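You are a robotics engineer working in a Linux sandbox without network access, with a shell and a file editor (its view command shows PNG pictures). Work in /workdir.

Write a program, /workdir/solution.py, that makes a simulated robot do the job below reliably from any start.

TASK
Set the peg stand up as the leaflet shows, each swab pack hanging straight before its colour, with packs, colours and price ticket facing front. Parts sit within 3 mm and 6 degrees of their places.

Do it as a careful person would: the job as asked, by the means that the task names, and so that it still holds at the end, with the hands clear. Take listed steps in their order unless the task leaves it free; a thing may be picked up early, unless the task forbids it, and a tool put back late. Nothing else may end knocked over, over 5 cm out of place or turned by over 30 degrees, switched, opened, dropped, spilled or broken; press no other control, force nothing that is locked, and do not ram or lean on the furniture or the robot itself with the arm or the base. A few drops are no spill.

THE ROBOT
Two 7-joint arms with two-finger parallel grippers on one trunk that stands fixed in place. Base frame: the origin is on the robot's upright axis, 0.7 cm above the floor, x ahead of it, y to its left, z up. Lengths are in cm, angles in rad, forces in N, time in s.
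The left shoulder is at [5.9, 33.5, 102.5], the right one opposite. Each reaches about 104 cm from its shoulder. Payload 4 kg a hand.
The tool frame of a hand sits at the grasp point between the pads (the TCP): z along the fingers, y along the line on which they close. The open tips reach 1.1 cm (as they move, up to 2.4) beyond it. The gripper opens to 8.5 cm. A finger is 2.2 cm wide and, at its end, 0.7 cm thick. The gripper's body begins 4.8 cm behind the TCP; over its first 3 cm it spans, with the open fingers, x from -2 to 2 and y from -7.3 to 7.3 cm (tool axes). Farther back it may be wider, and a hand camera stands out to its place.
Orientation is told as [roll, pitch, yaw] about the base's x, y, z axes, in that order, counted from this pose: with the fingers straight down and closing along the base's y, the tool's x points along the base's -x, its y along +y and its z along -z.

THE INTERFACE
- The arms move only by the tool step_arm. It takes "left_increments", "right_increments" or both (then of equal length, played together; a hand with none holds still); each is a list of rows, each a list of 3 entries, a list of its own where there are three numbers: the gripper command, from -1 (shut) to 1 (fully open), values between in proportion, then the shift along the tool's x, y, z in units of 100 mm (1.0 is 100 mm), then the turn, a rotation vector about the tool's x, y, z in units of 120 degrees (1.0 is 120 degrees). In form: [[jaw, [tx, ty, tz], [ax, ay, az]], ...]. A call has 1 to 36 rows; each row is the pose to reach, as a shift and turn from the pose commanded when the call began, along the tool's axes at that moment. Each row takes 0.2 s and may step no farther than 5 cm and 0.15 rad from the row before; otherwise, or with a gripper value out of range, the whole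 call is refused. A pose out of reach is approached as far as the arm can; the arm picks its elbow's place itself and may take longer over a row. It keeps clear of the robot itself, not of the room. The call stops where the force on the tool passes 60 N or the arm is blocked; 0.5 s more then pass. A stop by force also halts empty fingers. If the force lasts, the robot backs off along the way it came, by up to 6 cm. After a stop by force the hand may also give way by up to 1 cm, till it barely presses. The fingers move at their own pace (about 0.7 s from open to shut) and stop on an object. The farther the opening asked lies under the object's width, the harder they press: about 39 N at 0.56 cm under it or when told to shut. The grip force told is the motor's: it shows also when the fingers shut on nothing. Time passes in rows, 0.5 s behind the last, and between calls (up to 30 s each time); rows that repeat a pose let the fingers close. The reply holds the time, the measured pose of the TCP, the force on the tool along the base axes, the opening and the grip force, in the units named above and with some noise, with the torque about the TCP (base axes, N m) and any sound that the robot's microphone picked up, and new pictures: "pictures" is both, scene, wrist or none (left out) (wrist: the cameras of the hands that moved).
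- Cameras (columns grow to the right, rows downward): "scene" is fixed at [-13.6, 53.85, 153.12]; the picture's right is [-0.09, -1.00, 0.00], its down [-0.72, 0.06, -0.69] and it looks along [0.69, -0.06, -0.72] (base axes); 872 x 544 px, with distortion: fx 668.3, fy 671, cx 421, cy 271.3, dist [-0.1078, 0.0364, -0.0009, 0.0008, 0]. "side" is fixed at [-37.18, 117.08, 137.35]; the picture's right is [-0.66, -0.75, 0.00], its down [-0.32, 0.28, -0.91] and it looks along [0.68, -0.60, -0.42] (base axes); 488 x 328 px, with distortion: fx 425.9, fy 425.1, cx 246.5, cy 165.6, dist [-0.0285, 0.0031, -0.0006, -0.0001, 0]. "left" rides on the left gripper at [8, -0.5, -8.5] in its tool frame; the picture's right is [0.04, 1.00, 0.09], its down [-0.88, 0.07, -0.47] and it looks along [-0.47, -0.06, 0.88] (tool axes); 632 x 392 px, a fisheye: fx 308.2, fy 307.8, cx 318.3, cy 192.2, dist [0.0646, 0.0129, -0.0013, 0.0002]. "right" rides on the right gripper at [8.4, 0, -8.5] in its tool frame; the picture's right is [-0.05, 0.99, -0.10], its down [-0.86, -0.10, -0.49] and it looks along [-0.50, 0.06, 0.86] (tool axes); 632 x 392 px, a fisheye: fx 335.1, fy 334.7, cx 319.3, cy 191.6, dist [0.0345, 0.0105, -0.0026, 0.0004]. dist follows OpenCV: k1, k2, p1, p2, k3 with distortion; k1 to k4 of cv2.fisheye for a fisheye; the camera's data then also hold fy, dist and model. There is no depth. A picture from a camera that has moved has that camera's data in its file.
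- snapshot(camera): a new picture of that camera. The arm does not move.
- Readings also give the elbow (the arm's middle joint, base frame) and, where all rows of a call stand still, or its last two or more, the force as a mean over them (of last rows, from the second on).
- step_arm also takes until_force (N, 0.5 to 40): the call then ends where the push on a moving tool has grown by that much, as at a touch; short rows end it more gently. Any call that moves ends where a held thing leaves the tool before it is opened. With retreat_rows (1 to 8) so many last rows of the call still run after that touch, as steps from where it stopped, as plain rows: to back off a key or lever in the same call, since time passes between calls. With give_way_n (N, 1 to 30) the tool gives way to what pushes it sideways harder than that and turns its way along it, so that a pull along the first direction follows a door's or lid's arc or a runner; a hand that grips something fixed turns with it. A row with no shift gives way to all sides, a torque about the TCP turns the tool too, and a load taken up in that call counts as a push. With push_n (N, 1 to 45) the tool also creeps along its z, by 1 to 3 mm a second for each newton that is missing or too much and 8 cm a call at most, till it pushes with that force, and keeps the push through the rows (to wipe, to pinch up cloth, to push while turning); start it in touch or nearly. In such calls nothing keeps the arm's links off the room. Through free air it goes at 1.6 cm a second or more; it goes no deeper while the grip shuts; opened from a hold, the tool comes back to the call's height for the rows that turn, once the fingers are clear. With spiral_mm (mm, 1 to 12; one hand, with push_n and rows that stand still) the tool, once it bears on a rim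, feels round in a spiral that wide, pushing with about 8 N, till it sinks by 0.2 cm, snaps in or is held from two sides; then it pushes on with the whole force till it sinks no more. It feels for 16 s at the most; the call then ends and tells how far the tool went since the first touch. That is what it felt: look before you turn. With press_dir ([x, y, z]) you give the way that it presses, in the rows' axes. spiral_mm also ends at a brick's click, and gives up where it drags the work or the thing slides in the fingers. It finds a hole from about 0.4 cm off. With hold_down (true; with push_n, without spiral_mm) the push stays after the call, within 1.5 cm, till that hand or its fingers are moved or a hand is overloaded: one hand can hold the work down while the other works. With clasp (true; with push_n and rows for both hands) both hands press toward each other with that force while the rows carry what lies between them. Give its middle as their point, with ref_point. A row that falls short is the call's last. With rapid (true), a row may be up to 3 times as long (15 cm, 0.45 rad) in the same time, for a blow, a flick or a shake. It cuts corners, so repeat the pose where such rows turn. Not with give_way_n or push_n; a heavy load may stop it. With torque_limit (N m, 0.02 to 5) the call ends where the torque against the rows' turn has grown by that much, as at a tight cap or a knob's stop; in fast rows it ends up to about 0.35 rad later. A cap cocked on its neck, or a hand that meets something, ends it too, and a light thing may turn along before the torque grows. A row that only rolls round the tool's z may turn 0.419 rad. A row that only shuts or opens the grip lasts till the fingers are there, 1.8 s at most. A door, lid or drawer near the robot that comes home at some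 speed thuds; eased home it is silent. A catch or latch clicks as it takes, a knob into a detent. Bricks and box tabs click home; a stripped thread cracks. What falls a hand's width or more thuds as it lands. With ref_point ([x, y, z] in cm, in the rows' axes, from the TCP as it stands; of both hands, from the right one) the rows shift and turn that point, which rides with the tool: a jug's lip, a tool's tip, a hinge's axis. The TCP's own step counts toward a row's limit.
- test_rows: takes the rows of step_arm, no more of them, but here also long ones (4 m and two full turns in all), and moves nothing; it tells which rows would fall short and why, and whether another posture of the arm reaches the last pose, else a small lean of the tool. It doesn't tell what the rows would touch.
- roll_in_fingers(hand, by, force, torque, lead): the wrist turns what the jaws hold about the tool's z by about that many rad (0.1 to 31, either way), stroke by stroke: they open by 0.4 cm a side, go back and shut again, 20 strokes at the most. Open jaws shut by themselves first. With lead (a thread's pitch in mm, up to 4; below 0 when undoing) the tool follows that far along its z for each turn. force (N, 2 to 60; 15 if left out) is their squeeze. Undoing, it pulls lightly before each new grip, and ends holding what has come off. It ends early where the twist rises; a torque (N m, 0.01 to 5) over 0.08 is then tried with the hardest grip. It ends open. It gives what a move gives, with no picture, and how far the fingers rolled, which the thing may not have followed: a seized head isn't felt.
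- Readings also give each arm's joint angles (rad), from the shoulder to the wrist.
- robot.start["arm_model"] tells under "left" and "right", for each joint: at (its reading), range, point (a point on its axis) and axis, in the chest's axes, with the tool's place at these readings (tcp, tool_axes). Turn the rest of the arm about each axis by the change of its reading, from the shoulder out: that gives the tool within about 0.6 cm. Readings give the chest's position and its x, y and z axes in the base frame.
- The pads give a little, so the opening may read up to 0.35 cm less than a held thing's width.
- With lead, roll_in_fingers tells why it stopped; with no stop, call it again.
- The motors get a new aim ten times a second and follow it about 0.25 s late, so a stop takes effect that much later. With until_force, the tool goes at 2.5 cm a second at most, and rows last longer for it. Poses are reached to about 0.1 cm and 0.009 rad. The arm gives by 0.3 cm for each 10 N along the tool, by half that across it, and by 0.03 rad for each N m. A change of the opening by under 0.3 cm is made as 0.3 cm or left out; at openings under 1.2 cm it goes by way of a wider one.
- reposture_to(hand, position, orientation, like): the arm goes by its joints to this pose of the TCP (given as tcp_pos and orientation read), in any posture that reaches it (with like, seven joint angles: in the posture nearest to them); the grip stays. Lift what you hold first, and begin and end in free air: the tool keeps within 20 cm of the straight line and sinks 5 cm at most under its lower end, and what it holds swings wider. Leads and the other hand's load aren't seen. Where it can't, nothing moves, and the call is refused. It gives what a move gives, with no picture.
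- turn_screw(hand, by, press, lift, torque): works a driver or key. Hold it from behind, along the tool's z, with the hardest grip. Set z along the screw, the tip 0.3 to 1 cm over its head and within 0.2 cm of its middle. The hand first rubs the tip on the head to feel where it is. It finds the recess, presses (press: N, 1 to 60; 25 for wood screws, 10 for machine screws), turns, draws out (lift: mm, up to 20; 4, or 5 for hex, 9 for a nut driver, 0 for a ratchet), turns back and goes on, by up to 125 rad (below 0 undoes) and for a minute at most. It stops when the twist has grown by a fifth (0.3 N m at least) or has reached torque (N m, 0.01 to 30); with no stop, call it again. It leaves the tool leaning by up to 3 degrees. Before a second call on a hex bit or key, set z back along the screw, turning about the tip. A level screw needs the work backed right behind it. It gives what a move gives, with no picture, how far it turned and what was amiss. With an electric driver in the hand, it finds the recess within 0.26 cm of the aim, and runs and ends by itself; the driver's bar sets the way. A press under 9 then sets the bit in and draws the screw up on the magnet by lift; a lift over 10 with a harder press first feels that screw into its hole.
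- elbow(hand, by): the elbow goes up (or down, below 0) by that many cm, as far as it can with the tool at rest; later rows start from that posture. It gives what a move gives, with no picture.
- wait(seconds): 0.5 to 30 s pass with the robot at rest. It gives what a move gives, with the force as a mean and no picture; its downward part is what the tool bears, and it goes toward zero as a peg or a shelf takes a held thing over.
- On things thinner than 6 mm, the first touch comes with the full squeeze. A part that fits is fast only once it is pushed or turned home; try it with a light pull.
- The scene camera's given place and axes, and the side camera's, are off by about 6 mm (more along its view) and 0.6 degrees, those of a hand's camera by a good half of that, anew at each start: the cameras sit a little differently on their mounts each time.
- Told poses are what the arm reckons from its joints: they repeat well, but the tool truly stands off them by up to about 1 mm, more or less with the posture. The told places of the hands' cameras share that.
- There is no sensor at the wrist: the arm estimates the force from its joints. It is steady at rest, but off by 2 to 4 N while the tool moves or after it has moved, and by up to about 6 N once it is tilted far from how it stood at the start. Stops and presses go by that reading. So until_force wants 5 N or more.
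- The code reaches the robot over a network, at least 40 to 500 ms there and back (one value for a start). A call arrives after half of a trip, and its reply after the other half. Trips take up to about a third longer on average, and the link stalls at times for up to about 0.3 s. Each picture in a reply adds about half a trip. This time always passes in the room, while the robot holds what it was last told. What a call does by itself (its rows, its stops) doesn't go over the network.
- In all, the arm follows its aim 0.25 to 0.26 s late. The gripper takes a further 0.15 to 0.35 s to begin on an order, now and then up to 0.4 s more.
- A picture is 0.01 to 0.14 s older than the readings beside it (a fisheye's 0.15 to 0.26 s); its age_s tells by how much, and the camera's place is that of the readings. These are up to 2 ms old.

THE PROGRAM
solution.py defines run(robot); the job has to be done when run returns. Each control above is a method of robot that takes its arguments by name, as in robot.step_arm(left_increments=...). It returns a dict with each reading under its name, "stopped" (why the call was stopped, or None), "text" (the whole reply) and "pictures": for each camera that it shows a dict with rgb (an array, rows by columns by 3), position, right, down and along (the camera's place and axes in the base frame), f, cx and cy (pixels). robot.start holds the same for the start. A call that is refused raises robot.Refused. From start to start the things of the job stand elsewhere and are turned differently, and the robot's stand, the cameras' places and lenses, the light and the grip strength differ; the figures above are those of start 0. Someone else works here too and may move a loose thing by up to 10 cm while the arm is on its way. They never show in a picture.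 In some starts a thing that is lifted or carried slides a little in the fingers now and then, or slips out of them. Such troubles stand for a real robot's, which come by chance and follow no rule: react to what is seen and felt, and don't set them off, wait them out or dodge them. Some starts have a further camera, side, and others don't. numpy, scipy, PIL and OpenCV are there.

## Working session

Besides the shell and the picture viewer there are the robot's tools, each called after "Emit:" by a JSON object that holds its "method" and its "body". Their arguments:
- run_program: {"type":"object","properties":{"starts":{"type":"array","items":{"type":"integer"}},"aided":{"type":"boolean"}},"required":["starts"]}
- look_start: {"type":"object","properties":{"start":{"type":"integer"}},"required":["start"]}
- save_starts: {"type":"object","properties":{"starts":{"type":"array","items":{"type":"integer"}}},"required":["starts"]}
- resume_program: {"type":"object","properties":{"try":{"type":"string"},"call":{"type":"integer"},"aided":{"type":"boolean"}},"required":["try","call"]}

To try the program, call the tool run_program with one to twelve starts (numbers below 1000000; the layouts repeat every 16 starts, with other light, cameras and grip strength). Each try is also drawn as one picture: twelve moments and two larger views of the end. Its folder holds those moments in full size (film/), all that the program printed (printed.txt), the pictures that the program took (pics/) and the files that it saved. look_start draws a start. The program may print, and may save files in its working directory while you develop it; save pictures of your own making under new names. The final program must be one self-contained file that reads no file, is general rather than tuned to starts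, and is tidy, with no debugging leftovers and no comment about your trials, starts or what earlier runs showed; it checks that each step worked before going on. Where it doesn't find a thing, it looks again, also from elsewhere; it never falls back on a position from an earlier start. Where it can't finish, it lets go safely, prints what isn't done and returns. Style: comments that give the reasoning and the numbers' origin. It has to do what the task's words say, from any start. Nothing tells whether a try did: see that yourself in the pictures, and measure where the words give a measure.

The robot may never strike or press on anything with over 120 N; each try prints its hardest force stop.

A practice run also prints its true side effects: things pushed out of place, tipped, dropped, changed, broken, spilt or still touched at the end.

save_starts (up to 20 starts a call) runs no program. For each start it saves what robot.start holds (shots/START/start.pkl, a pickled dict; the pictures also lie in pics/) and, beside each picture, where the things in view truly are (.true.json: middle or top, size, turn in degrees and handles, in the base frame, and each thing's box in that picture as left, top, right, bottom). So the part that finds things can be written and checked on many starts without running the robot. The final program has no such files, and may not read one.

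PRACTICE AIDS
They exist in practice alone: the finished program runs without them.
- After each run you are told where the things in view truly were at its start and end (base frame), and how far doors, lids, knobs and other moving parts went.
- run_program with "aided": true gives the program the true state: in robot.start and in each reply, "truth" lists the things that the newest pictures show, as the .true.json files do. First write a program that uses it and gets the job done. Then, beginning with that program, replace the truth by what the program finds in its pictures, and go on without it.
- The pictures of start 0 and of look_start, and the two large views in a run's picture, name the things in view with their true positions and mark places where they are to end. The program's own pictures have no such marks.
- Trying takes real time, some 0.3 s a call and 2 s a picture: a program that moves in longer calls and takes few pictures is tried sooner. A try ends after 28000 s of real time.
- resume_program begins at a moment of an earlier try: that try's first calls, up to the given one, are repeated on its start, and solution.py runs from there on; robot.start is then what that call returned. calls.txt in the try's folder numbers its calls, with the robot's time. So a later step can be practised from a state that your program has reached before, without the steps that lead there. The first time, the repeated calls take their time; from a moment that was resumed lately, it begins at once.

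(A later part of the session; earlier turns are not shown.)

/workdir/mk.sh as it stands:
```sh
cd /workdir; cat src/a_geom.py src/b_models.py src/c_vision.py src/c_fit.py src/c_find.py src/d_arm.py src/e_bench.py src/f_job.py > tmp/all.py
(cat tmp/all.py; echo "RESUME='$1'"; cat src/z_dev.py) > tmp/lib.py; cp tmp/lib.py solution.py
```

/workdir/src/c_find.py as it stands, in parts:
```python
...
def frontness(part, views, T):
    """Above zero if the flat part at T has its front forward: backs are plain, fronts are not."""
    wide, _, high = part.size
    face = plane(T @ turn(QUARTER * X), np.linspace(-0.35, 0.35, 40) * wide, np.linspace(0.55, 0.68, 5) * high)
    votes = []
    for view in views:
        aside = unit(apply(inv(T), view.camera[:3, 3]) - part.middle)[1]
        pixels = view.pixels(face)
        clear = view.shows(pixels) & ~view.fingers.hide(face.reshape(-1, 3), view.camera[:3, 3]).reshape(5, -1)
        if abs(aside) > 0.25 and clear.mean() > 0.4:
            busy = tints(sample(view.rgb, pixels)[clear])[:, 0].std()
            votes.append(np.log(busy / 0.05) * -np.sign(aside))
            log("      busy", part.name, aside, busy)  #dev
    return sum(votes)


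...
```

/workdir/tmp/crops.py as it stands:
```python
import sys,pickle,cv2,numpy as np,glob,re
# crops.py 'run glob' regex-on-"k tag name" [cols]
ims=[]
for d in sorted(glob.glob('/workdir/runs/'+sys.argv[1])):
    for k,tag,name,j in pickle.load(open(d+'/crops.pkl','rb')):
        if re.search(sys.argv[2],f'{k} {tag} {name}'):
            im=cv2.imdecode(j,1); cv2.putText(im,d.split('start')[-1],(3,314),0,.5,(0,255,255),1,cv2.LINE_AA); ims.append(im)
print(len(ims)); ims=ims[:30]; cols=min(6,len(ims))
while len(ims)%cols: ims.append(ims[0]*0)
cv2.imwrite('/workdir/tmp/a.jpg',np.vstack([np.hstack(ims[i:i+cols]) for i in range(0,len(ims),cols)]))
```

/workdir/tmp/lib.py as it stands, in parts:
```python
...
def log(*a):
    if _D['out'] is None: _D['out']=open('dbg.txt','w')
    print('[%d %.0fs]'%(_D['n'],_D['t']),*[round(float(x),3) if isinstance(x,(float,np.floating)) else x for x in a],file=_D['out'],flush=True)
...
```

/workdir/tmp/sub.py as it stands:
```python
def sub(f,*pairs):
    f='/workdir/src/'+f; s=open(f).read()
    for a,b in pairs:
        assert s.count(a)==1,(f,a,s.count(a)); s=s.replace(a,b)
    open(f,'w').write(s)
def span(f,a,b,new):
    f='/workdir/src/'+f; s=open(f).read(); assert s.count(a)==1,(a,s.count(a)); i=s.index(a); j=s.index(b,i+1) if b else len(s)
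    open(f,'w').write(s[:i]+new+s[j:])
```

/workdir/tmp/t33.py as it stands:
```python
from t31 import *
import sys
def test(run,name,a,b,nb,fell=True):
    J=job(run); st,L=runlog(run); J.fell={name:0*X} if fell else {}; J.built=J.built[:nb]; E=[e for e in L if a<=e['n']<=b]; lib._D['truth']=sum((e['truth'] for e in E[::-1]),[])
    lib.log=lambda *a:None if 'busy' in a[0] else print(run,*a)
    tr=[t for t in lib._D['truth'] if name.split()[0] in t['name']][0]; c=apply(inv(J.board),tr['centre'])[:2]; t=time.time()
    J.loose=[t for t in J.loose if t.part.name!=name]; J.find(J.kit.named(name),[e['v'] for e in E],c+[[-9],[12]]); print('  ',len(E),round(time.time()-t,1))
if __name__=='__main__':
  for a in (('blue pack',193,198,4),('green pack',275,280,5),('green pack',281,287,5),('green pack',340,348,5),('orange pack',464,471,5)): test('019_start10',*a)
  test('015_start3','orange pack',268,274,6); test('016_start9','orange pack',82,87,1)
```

```bash
cd /workdir && python - <<'E'
import sys; sys.path.insert(0,'tmp')
from sub import *
sub('c_find.py',('''    """Above zero if the flat part at T has its front forward: backs are plain, fronts are not."""
    wide, _, high = part.size
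''','''    """Above zero if the flat part at T has its front forward: backs are plain, fronts are not."""
    wide, _, high = part.size
    plain = 0.018 if part.kind == "pack" else 0.04      # between the spreads of tint on either face
'''),("    votes = []\n","    votes = [], []\n"),
("votes.append(np.log(busy / 0.05) * -np.sign(aside))","votes[int(aside > 0)].append(np.log(busy / plain))"),
("    return sum(votes)\n","    return np.mean(votes[0] or 0) - np.mean(votes[1] or 0)\n"),
('''            log("      busy", part.name, aside, busy)  #dev
''',''))
E
sh mk.sh drop:green,orange,ticket; cd tmp; python t33.py | grep green
```

```text
019_start10 #1 found green pack m0.28 [ 2.37 -4.73  2.16] [-27.7   0.5   0.2] 0.7352976234908362 [0.28, 0.28, 0.28] ERR [ 0.01 -0.06  0.01] yaw -39/-39.0 tilt 28/27
019_start10 #2 found green pack m0.32 [ 2.46 -4.56  2.05] [-26.9   0.1   0.4] 0.7826123908576872 [0.32, 0.32, 0.32] ERR [ 0.06  0.02 -0.07] yaw -38/-39.0 tilt 27/27
019_start10 #3 found green pack m0.12 [-1.74 -1.23  2.06] [ -1.3  -1.4 -17.9] 0.5084550062205997 [0.12, 0.1, 0.08] ERR [-0.14 -1.12 -0.18] yaw -57/-56.0 tilt 2/12
```

Emit:
{"method": "run_program", "body": {"starts": [11,12], "aided": true}}

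```text
start 11: the program ran to its end; ended at 1018 s after 557 calls; force stops 0; side effects: none; picture: runs/020_start11/film.png
truly, at the start (base frame, cm): back panel middle [32.0, 75.0, 83.2], turned 130.0 degrees; peg hook middle [24.6, 55.2, 75.7], turned 2.0 degrees; blue swab pack middle [52.0, 32.6, 79.4], turned -46.0 degrees; peg hook middle [22.9, 72.4, 75.7], turned -138.0 degrees; green swab pack middle [65.1, 29.4, 79.4], turned -46.0 degrees; peg hook middle [33.3, 46.2, 75.7], turned -91.0 degrees; orange swab pack middle [62.7, 42.8, 79.4], turned -46.0 degrees; price ticket middle [29.4, 70.9, 75.8], turned 134.0 degrees; stand foot middle [44.9, 51.7, 75.1], turned -46.0 degrees; peg stand board middle [44.9, 51.7, 74.7], turned -46.0 degrees
truly, at the end (base frame, cm): back panel middle [47.4, 54.0, 83.8], turned -46.0 degrees; peg hook middle [50.0, 47.6, 91.6], turned -46.0 degrees; blue swab pack middle [40.6, 56.5, 86.1], turned -47.0 degrees; peg hook middle [41.0, 56.9, 91.6], turned -46.0 degrees; green swab pack middle [45.0, 51.7, 86.1], turned -46.0 degrees; peg hook middle [45.5, 52.2, 91.6], turned -46.0 degrees; orange swab pack middle [49.4, 47.0, 86.1], turned -47.0 degrees; price ticket middle [41.5, 48.4, 77.0], turned -47.0 degrees; stand foot middle [45.0, 51.7, 75.1], turned -46.0 degrees; peg stand board middle [44.9, 51.7, 74.7], turned -46.0 degrees; peg stand leaflet middle [80.4, 57.0, 86.2], turned -58.0 degrees
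hook: the fingers did not close on it
green pack: the arm dropped it (dev)
orange pack: the arm dropped it (dev)
ticket: the arm dropped it (dev)
ticket: the fingers did not close on it
ticket: the fingers did not close on it
ticket: the fingers did not close on it
ticket: the fingers did not close on it
The peg stand is set up.

start 12: the program ran to its end; ended at 818 s after 486 calls; force stops 0; side effects: none; picture: runs/020_start12/film.png
truly, at the start (base frame, cm): back panel middle [45.0, 67.6, 82.0], turned 130.0 degrees; peg hook middle [25.6, 59.4, 74.8], turned -104.0 degrees; blue swab pack middle [59.0, 24.9, 78.3], turned -50.0 degrees; peg hook middle [34.5, 52.5, 74.8], turned 91.0 degrees; green swab pack middle [71.5, 21.1, 78.3], turned -49.0 degrees; peg hook middle [38.0, 33.6, 73.1], turned -149.0 degrees; orange swab pack middle [69.9, 34.0, 78.3], turned -50.0 degrees; price ticket middle [39.5, 63.0, 74.9], turned 130.0 degrees; stand foot middle [53.4, 43.6, 74.2], turned -50.0 degrees; peg stand board middle [53.4, 43.6, 73.8], turned -50.0 degrees
truly, at the end (base frame, cm): back panel middle [55.9, 45.7, 82.6], turned -50.0 degrees; peg hook middle [54.0, 44.2, 90.1], turned -50.0 degrees; blue swab pack middle [49.5, 48.6, 84.8], turned -50.0 degrees; peg hook middle [58.0, 39.4, 90.1], turned -50.0 degrees; green swab pack middle [53.4, 43.7, 84.8], turned -50.0 degrees; peg hook middle [50.0, 49.0, 90.1], turned -50.0 degrees; orange swab pack middle [57.5, 38.9, 84.8], turned -50.0 degrees; price ticket middle [49.9, 40.7, 76.0], turned -50.0 degrees; stand foot middle [53.3, 43.7, 74.2], turned -50.0 degrees; peg stand board middle [53.4, 43.6, 73.8], turned -50.0 degrees; peg stand leaflet middle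 [87.9, 45.3, 85.4], turned -52.0 degrees
hook: the arm stopped in row 9 (left hand): the held thing left the tool; the commanded pose is now the measured one
hook: the arm stopped in row 3 (left hand): the held thing left the tool; the commanded pose is now the measured one
green pack: the arm dropped it (dev)
orange pack: the arm dropped it (dev)
ticket: the arm dropped it (dev)
The peg stand is set up.
```

```bash
cd /workdir && python tmp/fin.py '020*'; grep -B6 "TROUBLE hook" runs/020_start11/dbg.txt | grep -v "^      \[\|plan" | cut -c1-200; sed -n '/===== ticket 0/,/tap/p' runs/020_start11/dbg.txt | grep "DROPPED\|found\|hand over\|drag\|review\|gripped\|>>\|helper\|load" | cut -c1-170; grep -h "review panel" runs/020*/dbg.txt | cut -c1-200
```

```text
020_start11  ba(0,-2,-1;y1 t1) ho(0,-3,-2;y1 t4) ho(0,-3,-2;y1 t4) ho(-1,-2,-2;y1 t4) bl(1,-1,-2;y0 t5) gr(0,-2,-2;y1 t5) or(-1,-3,-2;y0 t5) pr(0,0,-1;y0 t0) 
       pa:T-0.1e ho:ee ho:e ho:! ho:e pa: bl:t gr:! gr:tA gr: or:! or:t ti:! ti:! ti:! ti:! ti:! ti:T-0.0e pa: bl: gr: or:A or:
020_start12  ba(1,0,1;y0 t0) ho(1,-1,0;y0 t3) ho(1,-1,0;y0 t3) ho(1,-1,0;y0 t3) bl(1,0,-1;y0 t5) gr(1,-2,-1;y0 t5) or(1,-1,-1;y0 t5) pr(1,0,-1;y0 t0) 
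       pa:T-0.1e ho:R! ho:Re ho:e ho:! ho:e pa: bl:t gr:! gr:t or:! or:t ti:! ti:T-0.1e pa: bl: gr: or:
[145 264s] #39 found hook m0.07 [  2.53 -12.89  -0.68] [  3.1  -4.5 -89.5] 0.427 [0.13, 0.07] ERR [ 3.9  -0.79 -0.99] yaw -136/-91.0 tilt 5/0
[145 264s] chosen 7 1.483 None
[148 270s] #40 hover hook m1.00 [ -2.23 -10.53  -0.08] [ -1.1  -1.7 -44.7] 0.581 [0.422] 2.0 [ 0.06  -0.02  -0.011] ERR [-0.02 -0.15 -0.15] yaw -91/-91.0 tilt 2/0
[150 274s] gripped 1.08 1.87 [-0.8 -0.7  0.5]
[150 274s] TROUBLE hook the fingers did not close on it
[349 587s] #95 found ticket m0.48 [-24.53   1.95   0.04] [ -0.1   0.1 180. ] 0.817 [0.48, 0.48, 0.48] ERR [ 0.08 -0.11 -0.05] yaw 133/134.0 tilt 0/0
[355 600s] gripped 0.28 0.298 [-4.4  0.6 -3. ]
[357 602s] #97 load ticket m0.90 [-24.49   2.08   3.06] [ -0.3   0.  179.7] [-0.03  0.01 -0.  ] [-0. -0. -0.] 0 0.28 ERR [ 0.19 -0.05 -0.13] yaw 133/133.0 tilt 0/0
[359 613s] DROPPED ticket 44 46 [-1.028 -6.246 31.276]
[360 615s]    >> None ['heard: thud']
[371 630s] #98 found ticket m0.74 [  1.79 -11.11   0.18] [-89.5   0.6   0.4] 0.962 [0.74, 0.74, 0.54] ERR [ 0.01 -0.08 -0.08] yaw -47/-47.0 tilt 89/90
[378 639s] #99 found ticket m0.59 [  1.73 -11.11   0.38] [-89.8   0.6   0.2] 0.813 [0.59, 0.58, 0.58] ERR [-0.05 -0.08  0.11] yaw -47/-47.0 tilt 90/90
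[378 639s] drag [ 2.54  -2.408  0.   ] [[1.0, -0.2, 0.0, 1.7], [-0.2, -1.0, 0.0, -9.1], [0.0, 0.0, -1.0, 3.0]]
[382 656s]    >> stopped in row 17 (left hand): the force on the to []
[383 658s] dragged [-1.2  2.9  7.3] [ 2.485 -2.25  -0.223]
[393 678s] #100 found ticket m0.69 [ 4.29 -9.57  0.3 ] [86.6  0.3 -0.8] 0.914 [0.69, 0.69, 0.69] ERR [-0.05 -0.1   0.14] yaw -47/-47.0 tilt 87/90
[399 693s] gripped 3.76 3.978 [-0.8  0.4  6.1]
[411 718s] #102 found ticket m0.54 [  4.26 -13.47   0.57] [-93.3   0.3  -0.2] 0.774 [0.54, 0.54, 0.54] ERR [-0.12 -0.11  0.17] yaw -47/-47.0 tilt 93/90
[417 732s] gripped 3.72 3.978 [-1.5  1.1  0.7]
[428 754s] #104 found ticket m0.56 [  4.24 -13.52   0.5 ] [-93.    0.5   0.1] 0.795 [0.56, 0.56, 0.56] ERR [-0.08 -0.08  0.12] yaw -47/-47.0 tilt 93/90
[434 768s] gripped 3.72 3.978 [-0.3  0.   2.4]
[445 790s] #106 found ticket m0.62 [  4.24 -13.63   0.41] [-91.5   0.5   0.2] 0.837 [0.62, 0.62, 0.62] ERR [-0.15 -0.12  0.08] yaw -47/-47.0 tilt 92/90
[451 804s] gripped 3.8 3.978 [-1.7 -0.7  1.2]
[462 826s] #108 found ticket m0.61 [  4.24 -13.69   0.31] [-89.5   0.3   0.3] 0.828 [0.61, 0.61, 0.6] ERR [-0.09 -0.11  0.05] yaw -46/-46.0 tilt 89/90
[468 841s]    >> stopped in row 2 (left hand): the held thing left the tool; the commanded pose is now the measured one []
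[468 841s] gripped 3.92 3.978 [-0.1 -0.9  0.3]
[470 843s] #110 load ticket m0.93 [  4.28 -13.7    3.07] [-89.3   0.1   0.1] [0.02 0.01 0.2 ] [-0.   0.4 -0.1] 0 3.92 ERR [-0.05 -0.12 -0.18] yaw -47/-46.0 tilt 89/90
[470 843s] hand over 2.944 75.0 [[-1.0, -0.0, -0.2, 20.0], [-0.2, -0.0, 1.0, -10.0], [-0.0, 1.0, 0.0, 26.0]]
[474 855s] #111 load ticket m0.91 [17.53 -3.94 26.  ] [ -33.3 -107.2  108. ] [ 0.05 -0.    0.2 ] [-0.   0.1 -0.1] 0 3.92 ERR [ 0.07 -0.11 -0.17] yaw 99/99.0 tilt 90/90
[480 873s] helper 0.28 0.298 [-1.2 -2.1 -1.5]
[490 892s] gripped 0.28 0.298 [-2.1 -0.4  0.3]
[494 905s] #113 load ticket m0.83 [18.44 -3.71 27.18] [ 29.2 -45.1  99.5] [-0.01  0.04 -0.03] [-0.  -0.4  0. ] 0 0.28 ERR [ 0.03 -0.02 -0.24] yaw 68/68.0 tilt 47/46
[500 922s]    >> stopped in row 16 (left hand): the force on the to []
[65 119s] #15 review panel m1.00 [-0.05  3.43  0.38] [-0.4  0.3 -0. ] 0.711 [0.204] [-0.02 -0.   -0.22] [-0.4  0.3 -0. ] ERR [-0.03 -0.14 -0.25] yaw -47/-46.0 tilt 1/0
[201 368s] #54 review panel m1.00 [0.05 3.36 0.48] [-0.2 -0.2  0. ] 0.671 [0.263] [ 0.05 -0.04 -0.12] [-0.2 -0.2  0. ] ERR [ 0.05 -0.18 -0.15] yaw -46/-46.0 tilt 0/0
[528 973s] #121 review panel m1.00 [0.05 3.45 0.49] [-0.1 -0.1  0.2] 0.714 [0.183] [ 0.    0.01 -0.1 ] [-0.1 -0.1  0.2] ERR [-0.   -0.05 -0.14] yaw -46/-46.0 tilt 0/0
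[64 109s] #15 review panel m1.00 [0.02 3.15 0.54] [-0.3 -0.2  0.1] 0.684 [0.328] [ 0.07 -0.12 -0.03] [-0.3 -0.2  0.1] ERR [-0.07 -0.22 -0.15] yaw -50/-50.0 tilt 0/0
[226 383s] #60 review panel m1.00 [0.18 3.16 0.65] [-0.2 -0.4 -0.3] 0.592 [0.164] [ 0.11 -0.08  0.08] [-0.2 -0.4 -0.3] ERR [-0.02 -0.16 -0.04] yaw -50/-50.0 tilt 0/0
[472 800s] #118 review panel m1.00 [-0.05  3.23  0.66] [-0.1  0.4  0.2] 0.615 [0.119] [-0.05 -0.03  0.09] [-0.1  0.4  0.3] ERR [-0.13 -0.11 -0.03] yaw -50/-50.0 tilt 0/0
```

```bash
cd /workdir && cat tmp/hist.py; python tmp/hist.py '020_start11' 'panel|foot' | tail -30 | cut -c1-1500; sed -n '/^\[139 /,/^\[162 /p' runs/020_start11/dbg.txt | grep -v "^      \[\|plan" | cut -c1-180;  sed -n '/^\[528 /,$p' runs/020_start11/dbg.txt | grep "review" | cut -c1-200
```

```text
import sys,pickle,glob,numpy as np,re
# hist.py glob regex : truth history in the (true) foot frame, unscaled
for d in sorted(glob.glob('/workdir/runs/'+sys.argv[1])):
    last=None; L=pickle.load(open(d+'/log.pkl','rb')); st,_,k,*_=pickle.load(open(d+'/cp_end.pkl','rb')); B=st['board'].copy(); print(d[-11:],round(k,3))
    for e in L:
        for t in e['truth']:
            if t['name']=='stand foot': B[:3,3]=np.array(t['centre'])-(0,0,1.3*k)
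        cur=[(t['name'][:5],(((np.array(t['centre'])-B[:3,3])@B[:3,:3])/k).round(2).tolist(),round((t['yaw']-np.degrees(np.arctan2(B[1,0],B[0,0]))+180)%360-180),t.get('tilt')) for t in e['truth'] if re.search(sys.argv[2],t['name']) and 'yaw' in t]
        if len(sys.argv)>3: cur=[c for c in cur if abs(c[1][0])<9 and abs(c[1][1])<5.5]
        if cur and cur!=last: print('  ',e['n'],e['tag'][:32],*[c for c in cur if not last or c not in last]); last=cur
020_start11 0.995
   3 tour/find_board/run/run ('back ', [-25.93, 6.71, 9.44], 177, 0) ('stand', [0.0, 0.0, 1.3], 1, 0)
   5 tour/find_board/run/run
   7 tour/find_board/run/run ('stand', [0.0, 0.0, 1.3], 1, 0)
   45 check_load/take/fetch/install ('back ', [-25.86, 6.78, 12.46], 177, 0)
   48 tap/seat/install/settle ('back ', [-0.13, 2.34, 14.37], 1, 0)
   51 check_load/seat/install/settle ('back ', [0.05, 3.42, 13.47], 1, 4)
   57 check_load/seat/install/settle ('back ', [0.05, 3.56, 10.05], 1, 0)
   183 check_load/seat/install/settle ('back ', [-0.02, 3.48, 10.05], 1, 0)
   278 tour/look_at/review/in_place ('back ', [-0.02, 3.34, 10.05], 1, 1)
   335 release/install/settle/go_throug ('back ', [-0.09, 3.27, 10.05], 1, 1)
   339 tour/look_at/review/in_place ('back ', [-0.01, 3.2, 10.05], 1, 2)
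   404 tour/look_at/inspect/locate ('back ', [-0.08, 3.13, 10.05], 1, 3)
   508 check_load/seat/install/settle ('back ', [-0.01, 3.06, 10.05], 1, 3)
   526 tour/look_at/review/in_place ('back ', [-0.02, 3.34, 10.05], 1, 0)
   553 tour/look_at/review/in_place ('back ', [-0.02, 3.34, 10.05], 1, 1)
[528 973s] #121 review panel m1.00 [0.05 3.45 0.49] [-0.1 -0.1  0.2] 0.714 [0.183] [ 0.    0.01 -0.1 ] [-0.1 -0.1  0.2] ERR [-0.   -0.05 -0.14] yaw -46/-46.0 tilt 0/0
[532 982s] #123 review blue pack m1.00 [-6.54  1.46  6.64] [ 4.9  0.2 -0.3] 0.464 [0.284] [-0.04  0.19 -0.04] [-0.1  0.2 -0.3] ERR [ 0.   -0.06 -0.25] yaw -47/-47.0 tilt 5/5
[536 989s] #125 review green pack m1.00 [-0.01  1.37  6.64] [4.9 0.1 0.5] 0.388 [0.27] [-0.05  0.14 -0.05] [-0.1  0.1  0.5] ERR [-0.04 -0.12 -0.25] yaw -46/-46.0 tilt 5/5
[540 996s] #127 review orange pack m1.00 [6.4  1.57 6.65] [4.8 0.  0.6] 0.461 [0.195] [-0.05  0.27 -0.04] [-0.2  0.1  0.6] ERR [-0.07 -0.15 -0.24] yaw -46/-47.0 tilt 5/5
[555 1016s] #131 review orange pack m1.00 [6.4  1.16 6.67] [ 4.9  0.2 -1. ] 0.385 [0.261] [-0.07 -0.02 -0.02] [-0.1  0.1 -1. ] ERR [-0.1  -0.15 -0.22] yaw -47/-47.0 tilt 5/5
```

View /workdir/runs/020_start11/film.png

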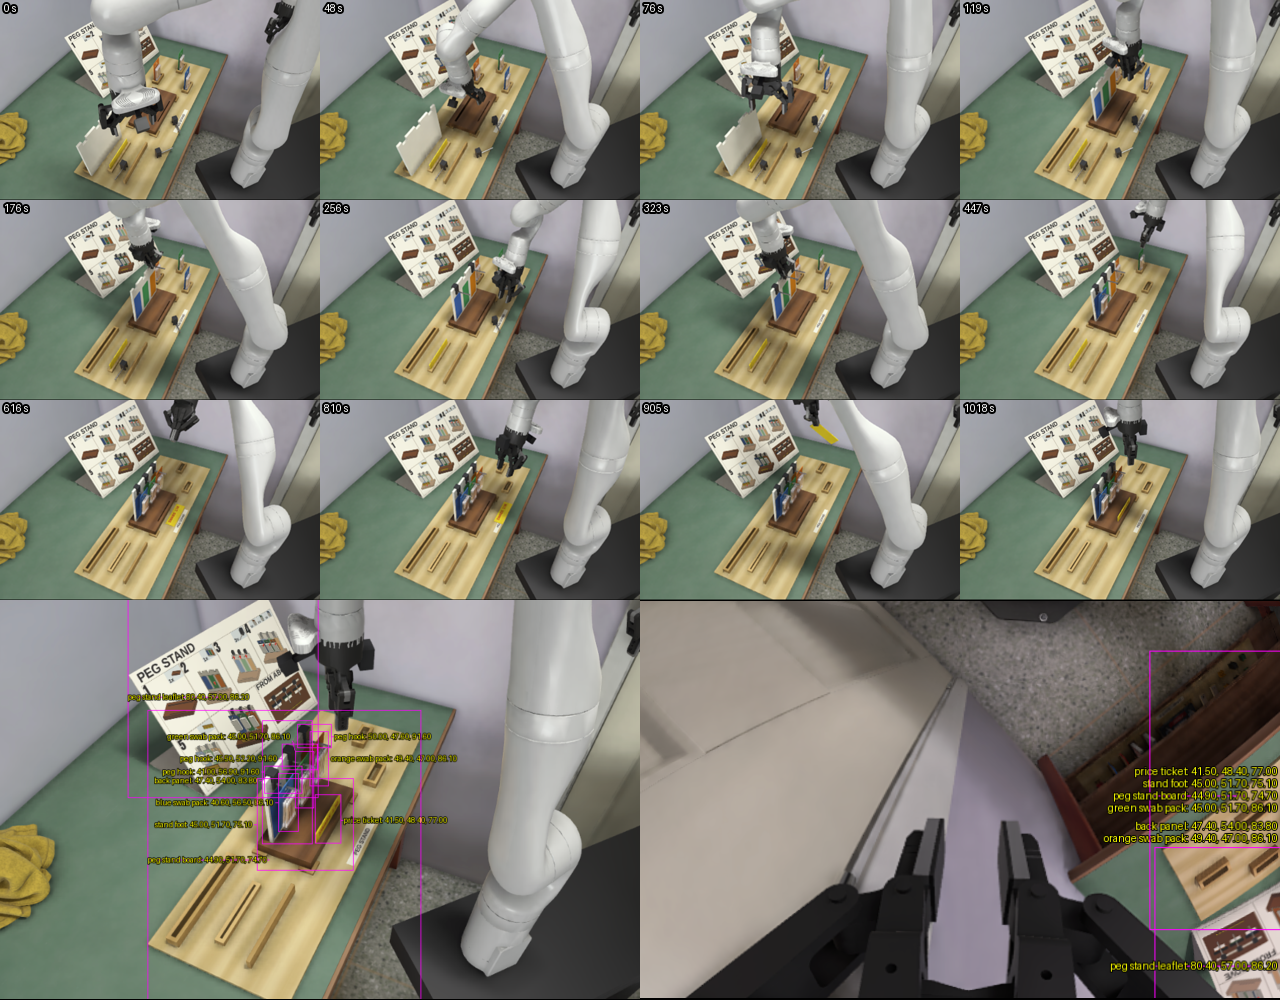

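```bash
cd /workdir && grep -B14 -A8 "TROUBLE hook" runs/020_start11/dbg.txt | grep -v "^      \[\|plan" | cut -c1-170; python tmp/hist.py '020_start11' 'hook' | sed -n 2,40p | cut -c1-200 | awk '$1<165'
```

```text
[129 233s] home [ 0.09  0.07 -1.65] -1.65 [ 0.8 -1.7  0.9]
[130 233s] #35 load hook m0.55 [-6.48  3.63 15.89] [-0.3  0.8  0.1] [ 0.02  0.03 -0.07] [-0.   1.5 -0. ] 0 1.84 ERR [ 0.1  -0.05 -0.18] yaw -46/-46.0 tilt 1/0
[130 233s] seen [ 0.09  0.1  -1.64] -1.62 [ 0.8 -1.7  0.9]
[137 250s] #36 base panel m1.00 [-0.05  3.46  0.39] [-0.3  0.3  0.2] 0.758 ERR [-0.04 -0.12 -0.24] yaw -46/-46.0 tilt 0/0
[137 250s] #37 review hook m1.00 [-6.52  3.59 15.8 ] [ 0.4 -0.1 -0.5] 0.752 [0.486] [ 0.01  0.05 -0.13] [ 0.8 -0.4 -0.6] ERR [-0.07 -0.04 -0.31] yaw -47/-46.0 tilt 0/0
[137 250s] CHECKPOINT s3 cpu 22
[137 250s] ===== hook 0
[145 264s] #38 found hook m0.13 [ -2.29 -10.56  -0.07] [ -1.1  -1.7 -44.8] 0.535 [0.13, 0.07] ERR [-0.07 -0.18 -0.14] yaw -91/-91.0 tilt 2/0
[145 264s] #39 found hook m0.07 [  2.53 -12.89  -0.68] [  3.1  -4.5 -89.5] 0.427 [0.13, 0.07] ERR [ 3.9  -0.79 -0.99] yaw -136/-91.0 tilt 5/0
[145 264s] chosen 7 1.483 None
[148 270s] #40 hover hook m1.00 [ -2.23 -10.53  -0.08] [ -1.1  -1.7 -44.7] 0.581 [0.422] 2.0 [ 0.06  -0.02  -0.011] ERR [-0.02 -0.15 -0.15] yaw -91/-91.0 tilt 2/0
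[150 274s] gripped 1.08 1.87 [-0.8 -0.7  0.5]
[150 274s] TROUBLE hook the fingers did not close on it
[152 276s] ===== hook 1
[159 288s] #41 found hook m0.16 [ 0.82 -7.83 -0.03] [ -1.5  -1.8 -41.4] 0.552 [0.16, 0.06] ERR [-0.04 -0.16 -0.09] yaw -88/-89.0 tilt 2/0
[159 288s] #42 found hook m0.06 [  2.52 -12.86  -0.67] [  3.8  -3.2 -89.2] 0.408 [0.16, 0.06] ERR [ 0.71 -3.44 -0.96] yaw -136/-89.0 tilt 4/0
[165 300s] #43 found hook m0.24 [ 0.87 -7.8   0.02] [ -1.  -1. -42.] 0.651 [0.24, 0.07, 0.06] ERR [ 0.01 -0.14 -0.05] yaw -88/-89.0 tilt 1/0
[165 300s] chosen 8 3.276 None
[168 306s] #44 hover hook m1.00 [ 0.89 -7.77  0.01] [ -1.  -1. -42.] 0.574 [0.553] 2.0 [ 0.03   0.003 -0.004] ERR [ 0.02 -0.11 -0.05] yaw -88/-89.0 tilt 1/0
   3 tour/find_board/run/run ('peg h', [-16.6, -12.39, 1.9], 49, 0) ('peg h', [-30.32, -1.73, 1.9], -91, 0) ('peg h', [-4.01, -12.27, 1.9], -44, 0)
   78 check_load/take/fetch/install ('peg h', [-16.67, -12.32, 4.92], 49, 0)
   80 check_load/seat/install/settle ('peg h', [6.88, -1.81, 24.02], 1, 19)
   83 check_load/seat/install/settle ('peg h', [6.8, 1.18, 22.32], 1, 17)
   89 check_load/seat/install/settle ('peg h', [7.01, 1.11, 19.6], 1, 1)
   92 check_load/seat/install/settle ('peg h', [6.8, 1.03, 22.42], 1, 18)
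   98 check_load/seat/install/settle ('peg h', [6.65, 1.17, 18.09], 1, 3)
   103 tour/look_at/review/in_place ('peg h', [6.59, 1.1, 17.99], 0, 0)
   119 check_load/take/fetch/install ('peg h', [-30.18, -1.73, 5.02], -91, 0)
   121 check_load/seat/install/settle ('peg h', [-6.63, -2.03, 24.12], 1, 18)
   124 check_load/seat/install/settle ('peg h', [-6.64, 1.03, 22.42], 1, 17)
   130 check_load/seat/install/settle ('peg h', [-6.57, 1.11, 17.99], 1, 0)
   135 tour/look_at/review/in_place ('peg h', [-6.5, 1.04, 17.99], 1, 0)
   154 tour/look_at/inspect/locate ('peg h', [-0.81, -9.62, 1.9], -42, 0)
```

```bash
cd /workdir && grep "foot\|touch" runs/020_start11/dbg.txt | head -5 | cut -c1-200; grep "found hook" runs/020_start11/dbg.txt | head -6| cut -c1-170; python tmp/crops.py '020_start11' '^(38|39|41|43) '
```

```text
[14 24s] foot [ 0.252 -0.437 -0.432 -0.027  0.021  0.275  0.052  0.434  0.003  0.002  0.002] 0.698 0.99 [44.75  51.605 74.038] -46.525
[24 48s] foot [ 0.046  0.071 -0.307 -0.     0.004  0.311 -0.139  0.585  0.     0.002  0.002] 0.663 0.994 [44.833 51.621 73.731] -46.525
[29 62s] touch True -0.01 [-0.5 -0.2  0.4]
[31 64s] foot [ 0.    -0.001  0.001  0.     0.     0.312 -0.139  0.593  0.     0.002  0.002] 0.667 0.995 [44.833 51.62  73.722] -46.525
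[51 99s] #12 base foot m1.00 [ 0.07  0.14 -0.  ] [-0.  0. -0.] 0.775 ERR [ 0.08  0.04 -0.08] yaw -47/-46.0 tilt 0/0
[14 24s] #5 found hook m0.37 [-18.33 -10.7    0.07] [-0.6  0.1 48. ] 0.784 [0.37, 0.2, 0.19] ERR [-0.02 -0.19  0.31] yaw 1/2.0 tilt 1/0
[14 24s] #6 found hook m0.20 [-27.61  -1.8    0.03] [  0.6   0.7 -92.8] 0.721 [0.37, 0.2, 0.19] ERR [ 0.05 -0.16  0.26] yaw -139/-138.0 tilt 1/0
[14 24s] #7 found hook m0.19 [ -2.32 -10.47   0.  ] [ -0.8   0.2 -45.4] 0.663 [0.37, 0.2, 0.19] ERR [-0.1  -0.15  0.26] yaw -92/-91.0 tilt 1/0
[71 134s] #16 found hook m0.35 [-27.61  -1.81   0.08] [  0.8   0.6 -92.6] 0.748 [0.35, 0.33, 0.16] ERR [ 0.07 -0.11 -0.01] yaw -139/-138.0 tilt 1/0
[71 134s] #17 found hook m0.33 [-18.39 -10.69   0.07] [ 0.3  0.4 48.5] 0.705 [0.35, 0.33, 0.16] ERR [ 0.01 -0.11 -0.03] yaw 2/2.0 tilt 0/0
[112 203s] #29 found hook m0.35 [-27.69  -1.83   0.02] [ -0.7   0.5 -91.8] 0.702 [0.35, 0.09, 0.09] ERR [ 0.02 -0.13 -0.03] yaw -138/-138.0 tilt 1/0
12
```

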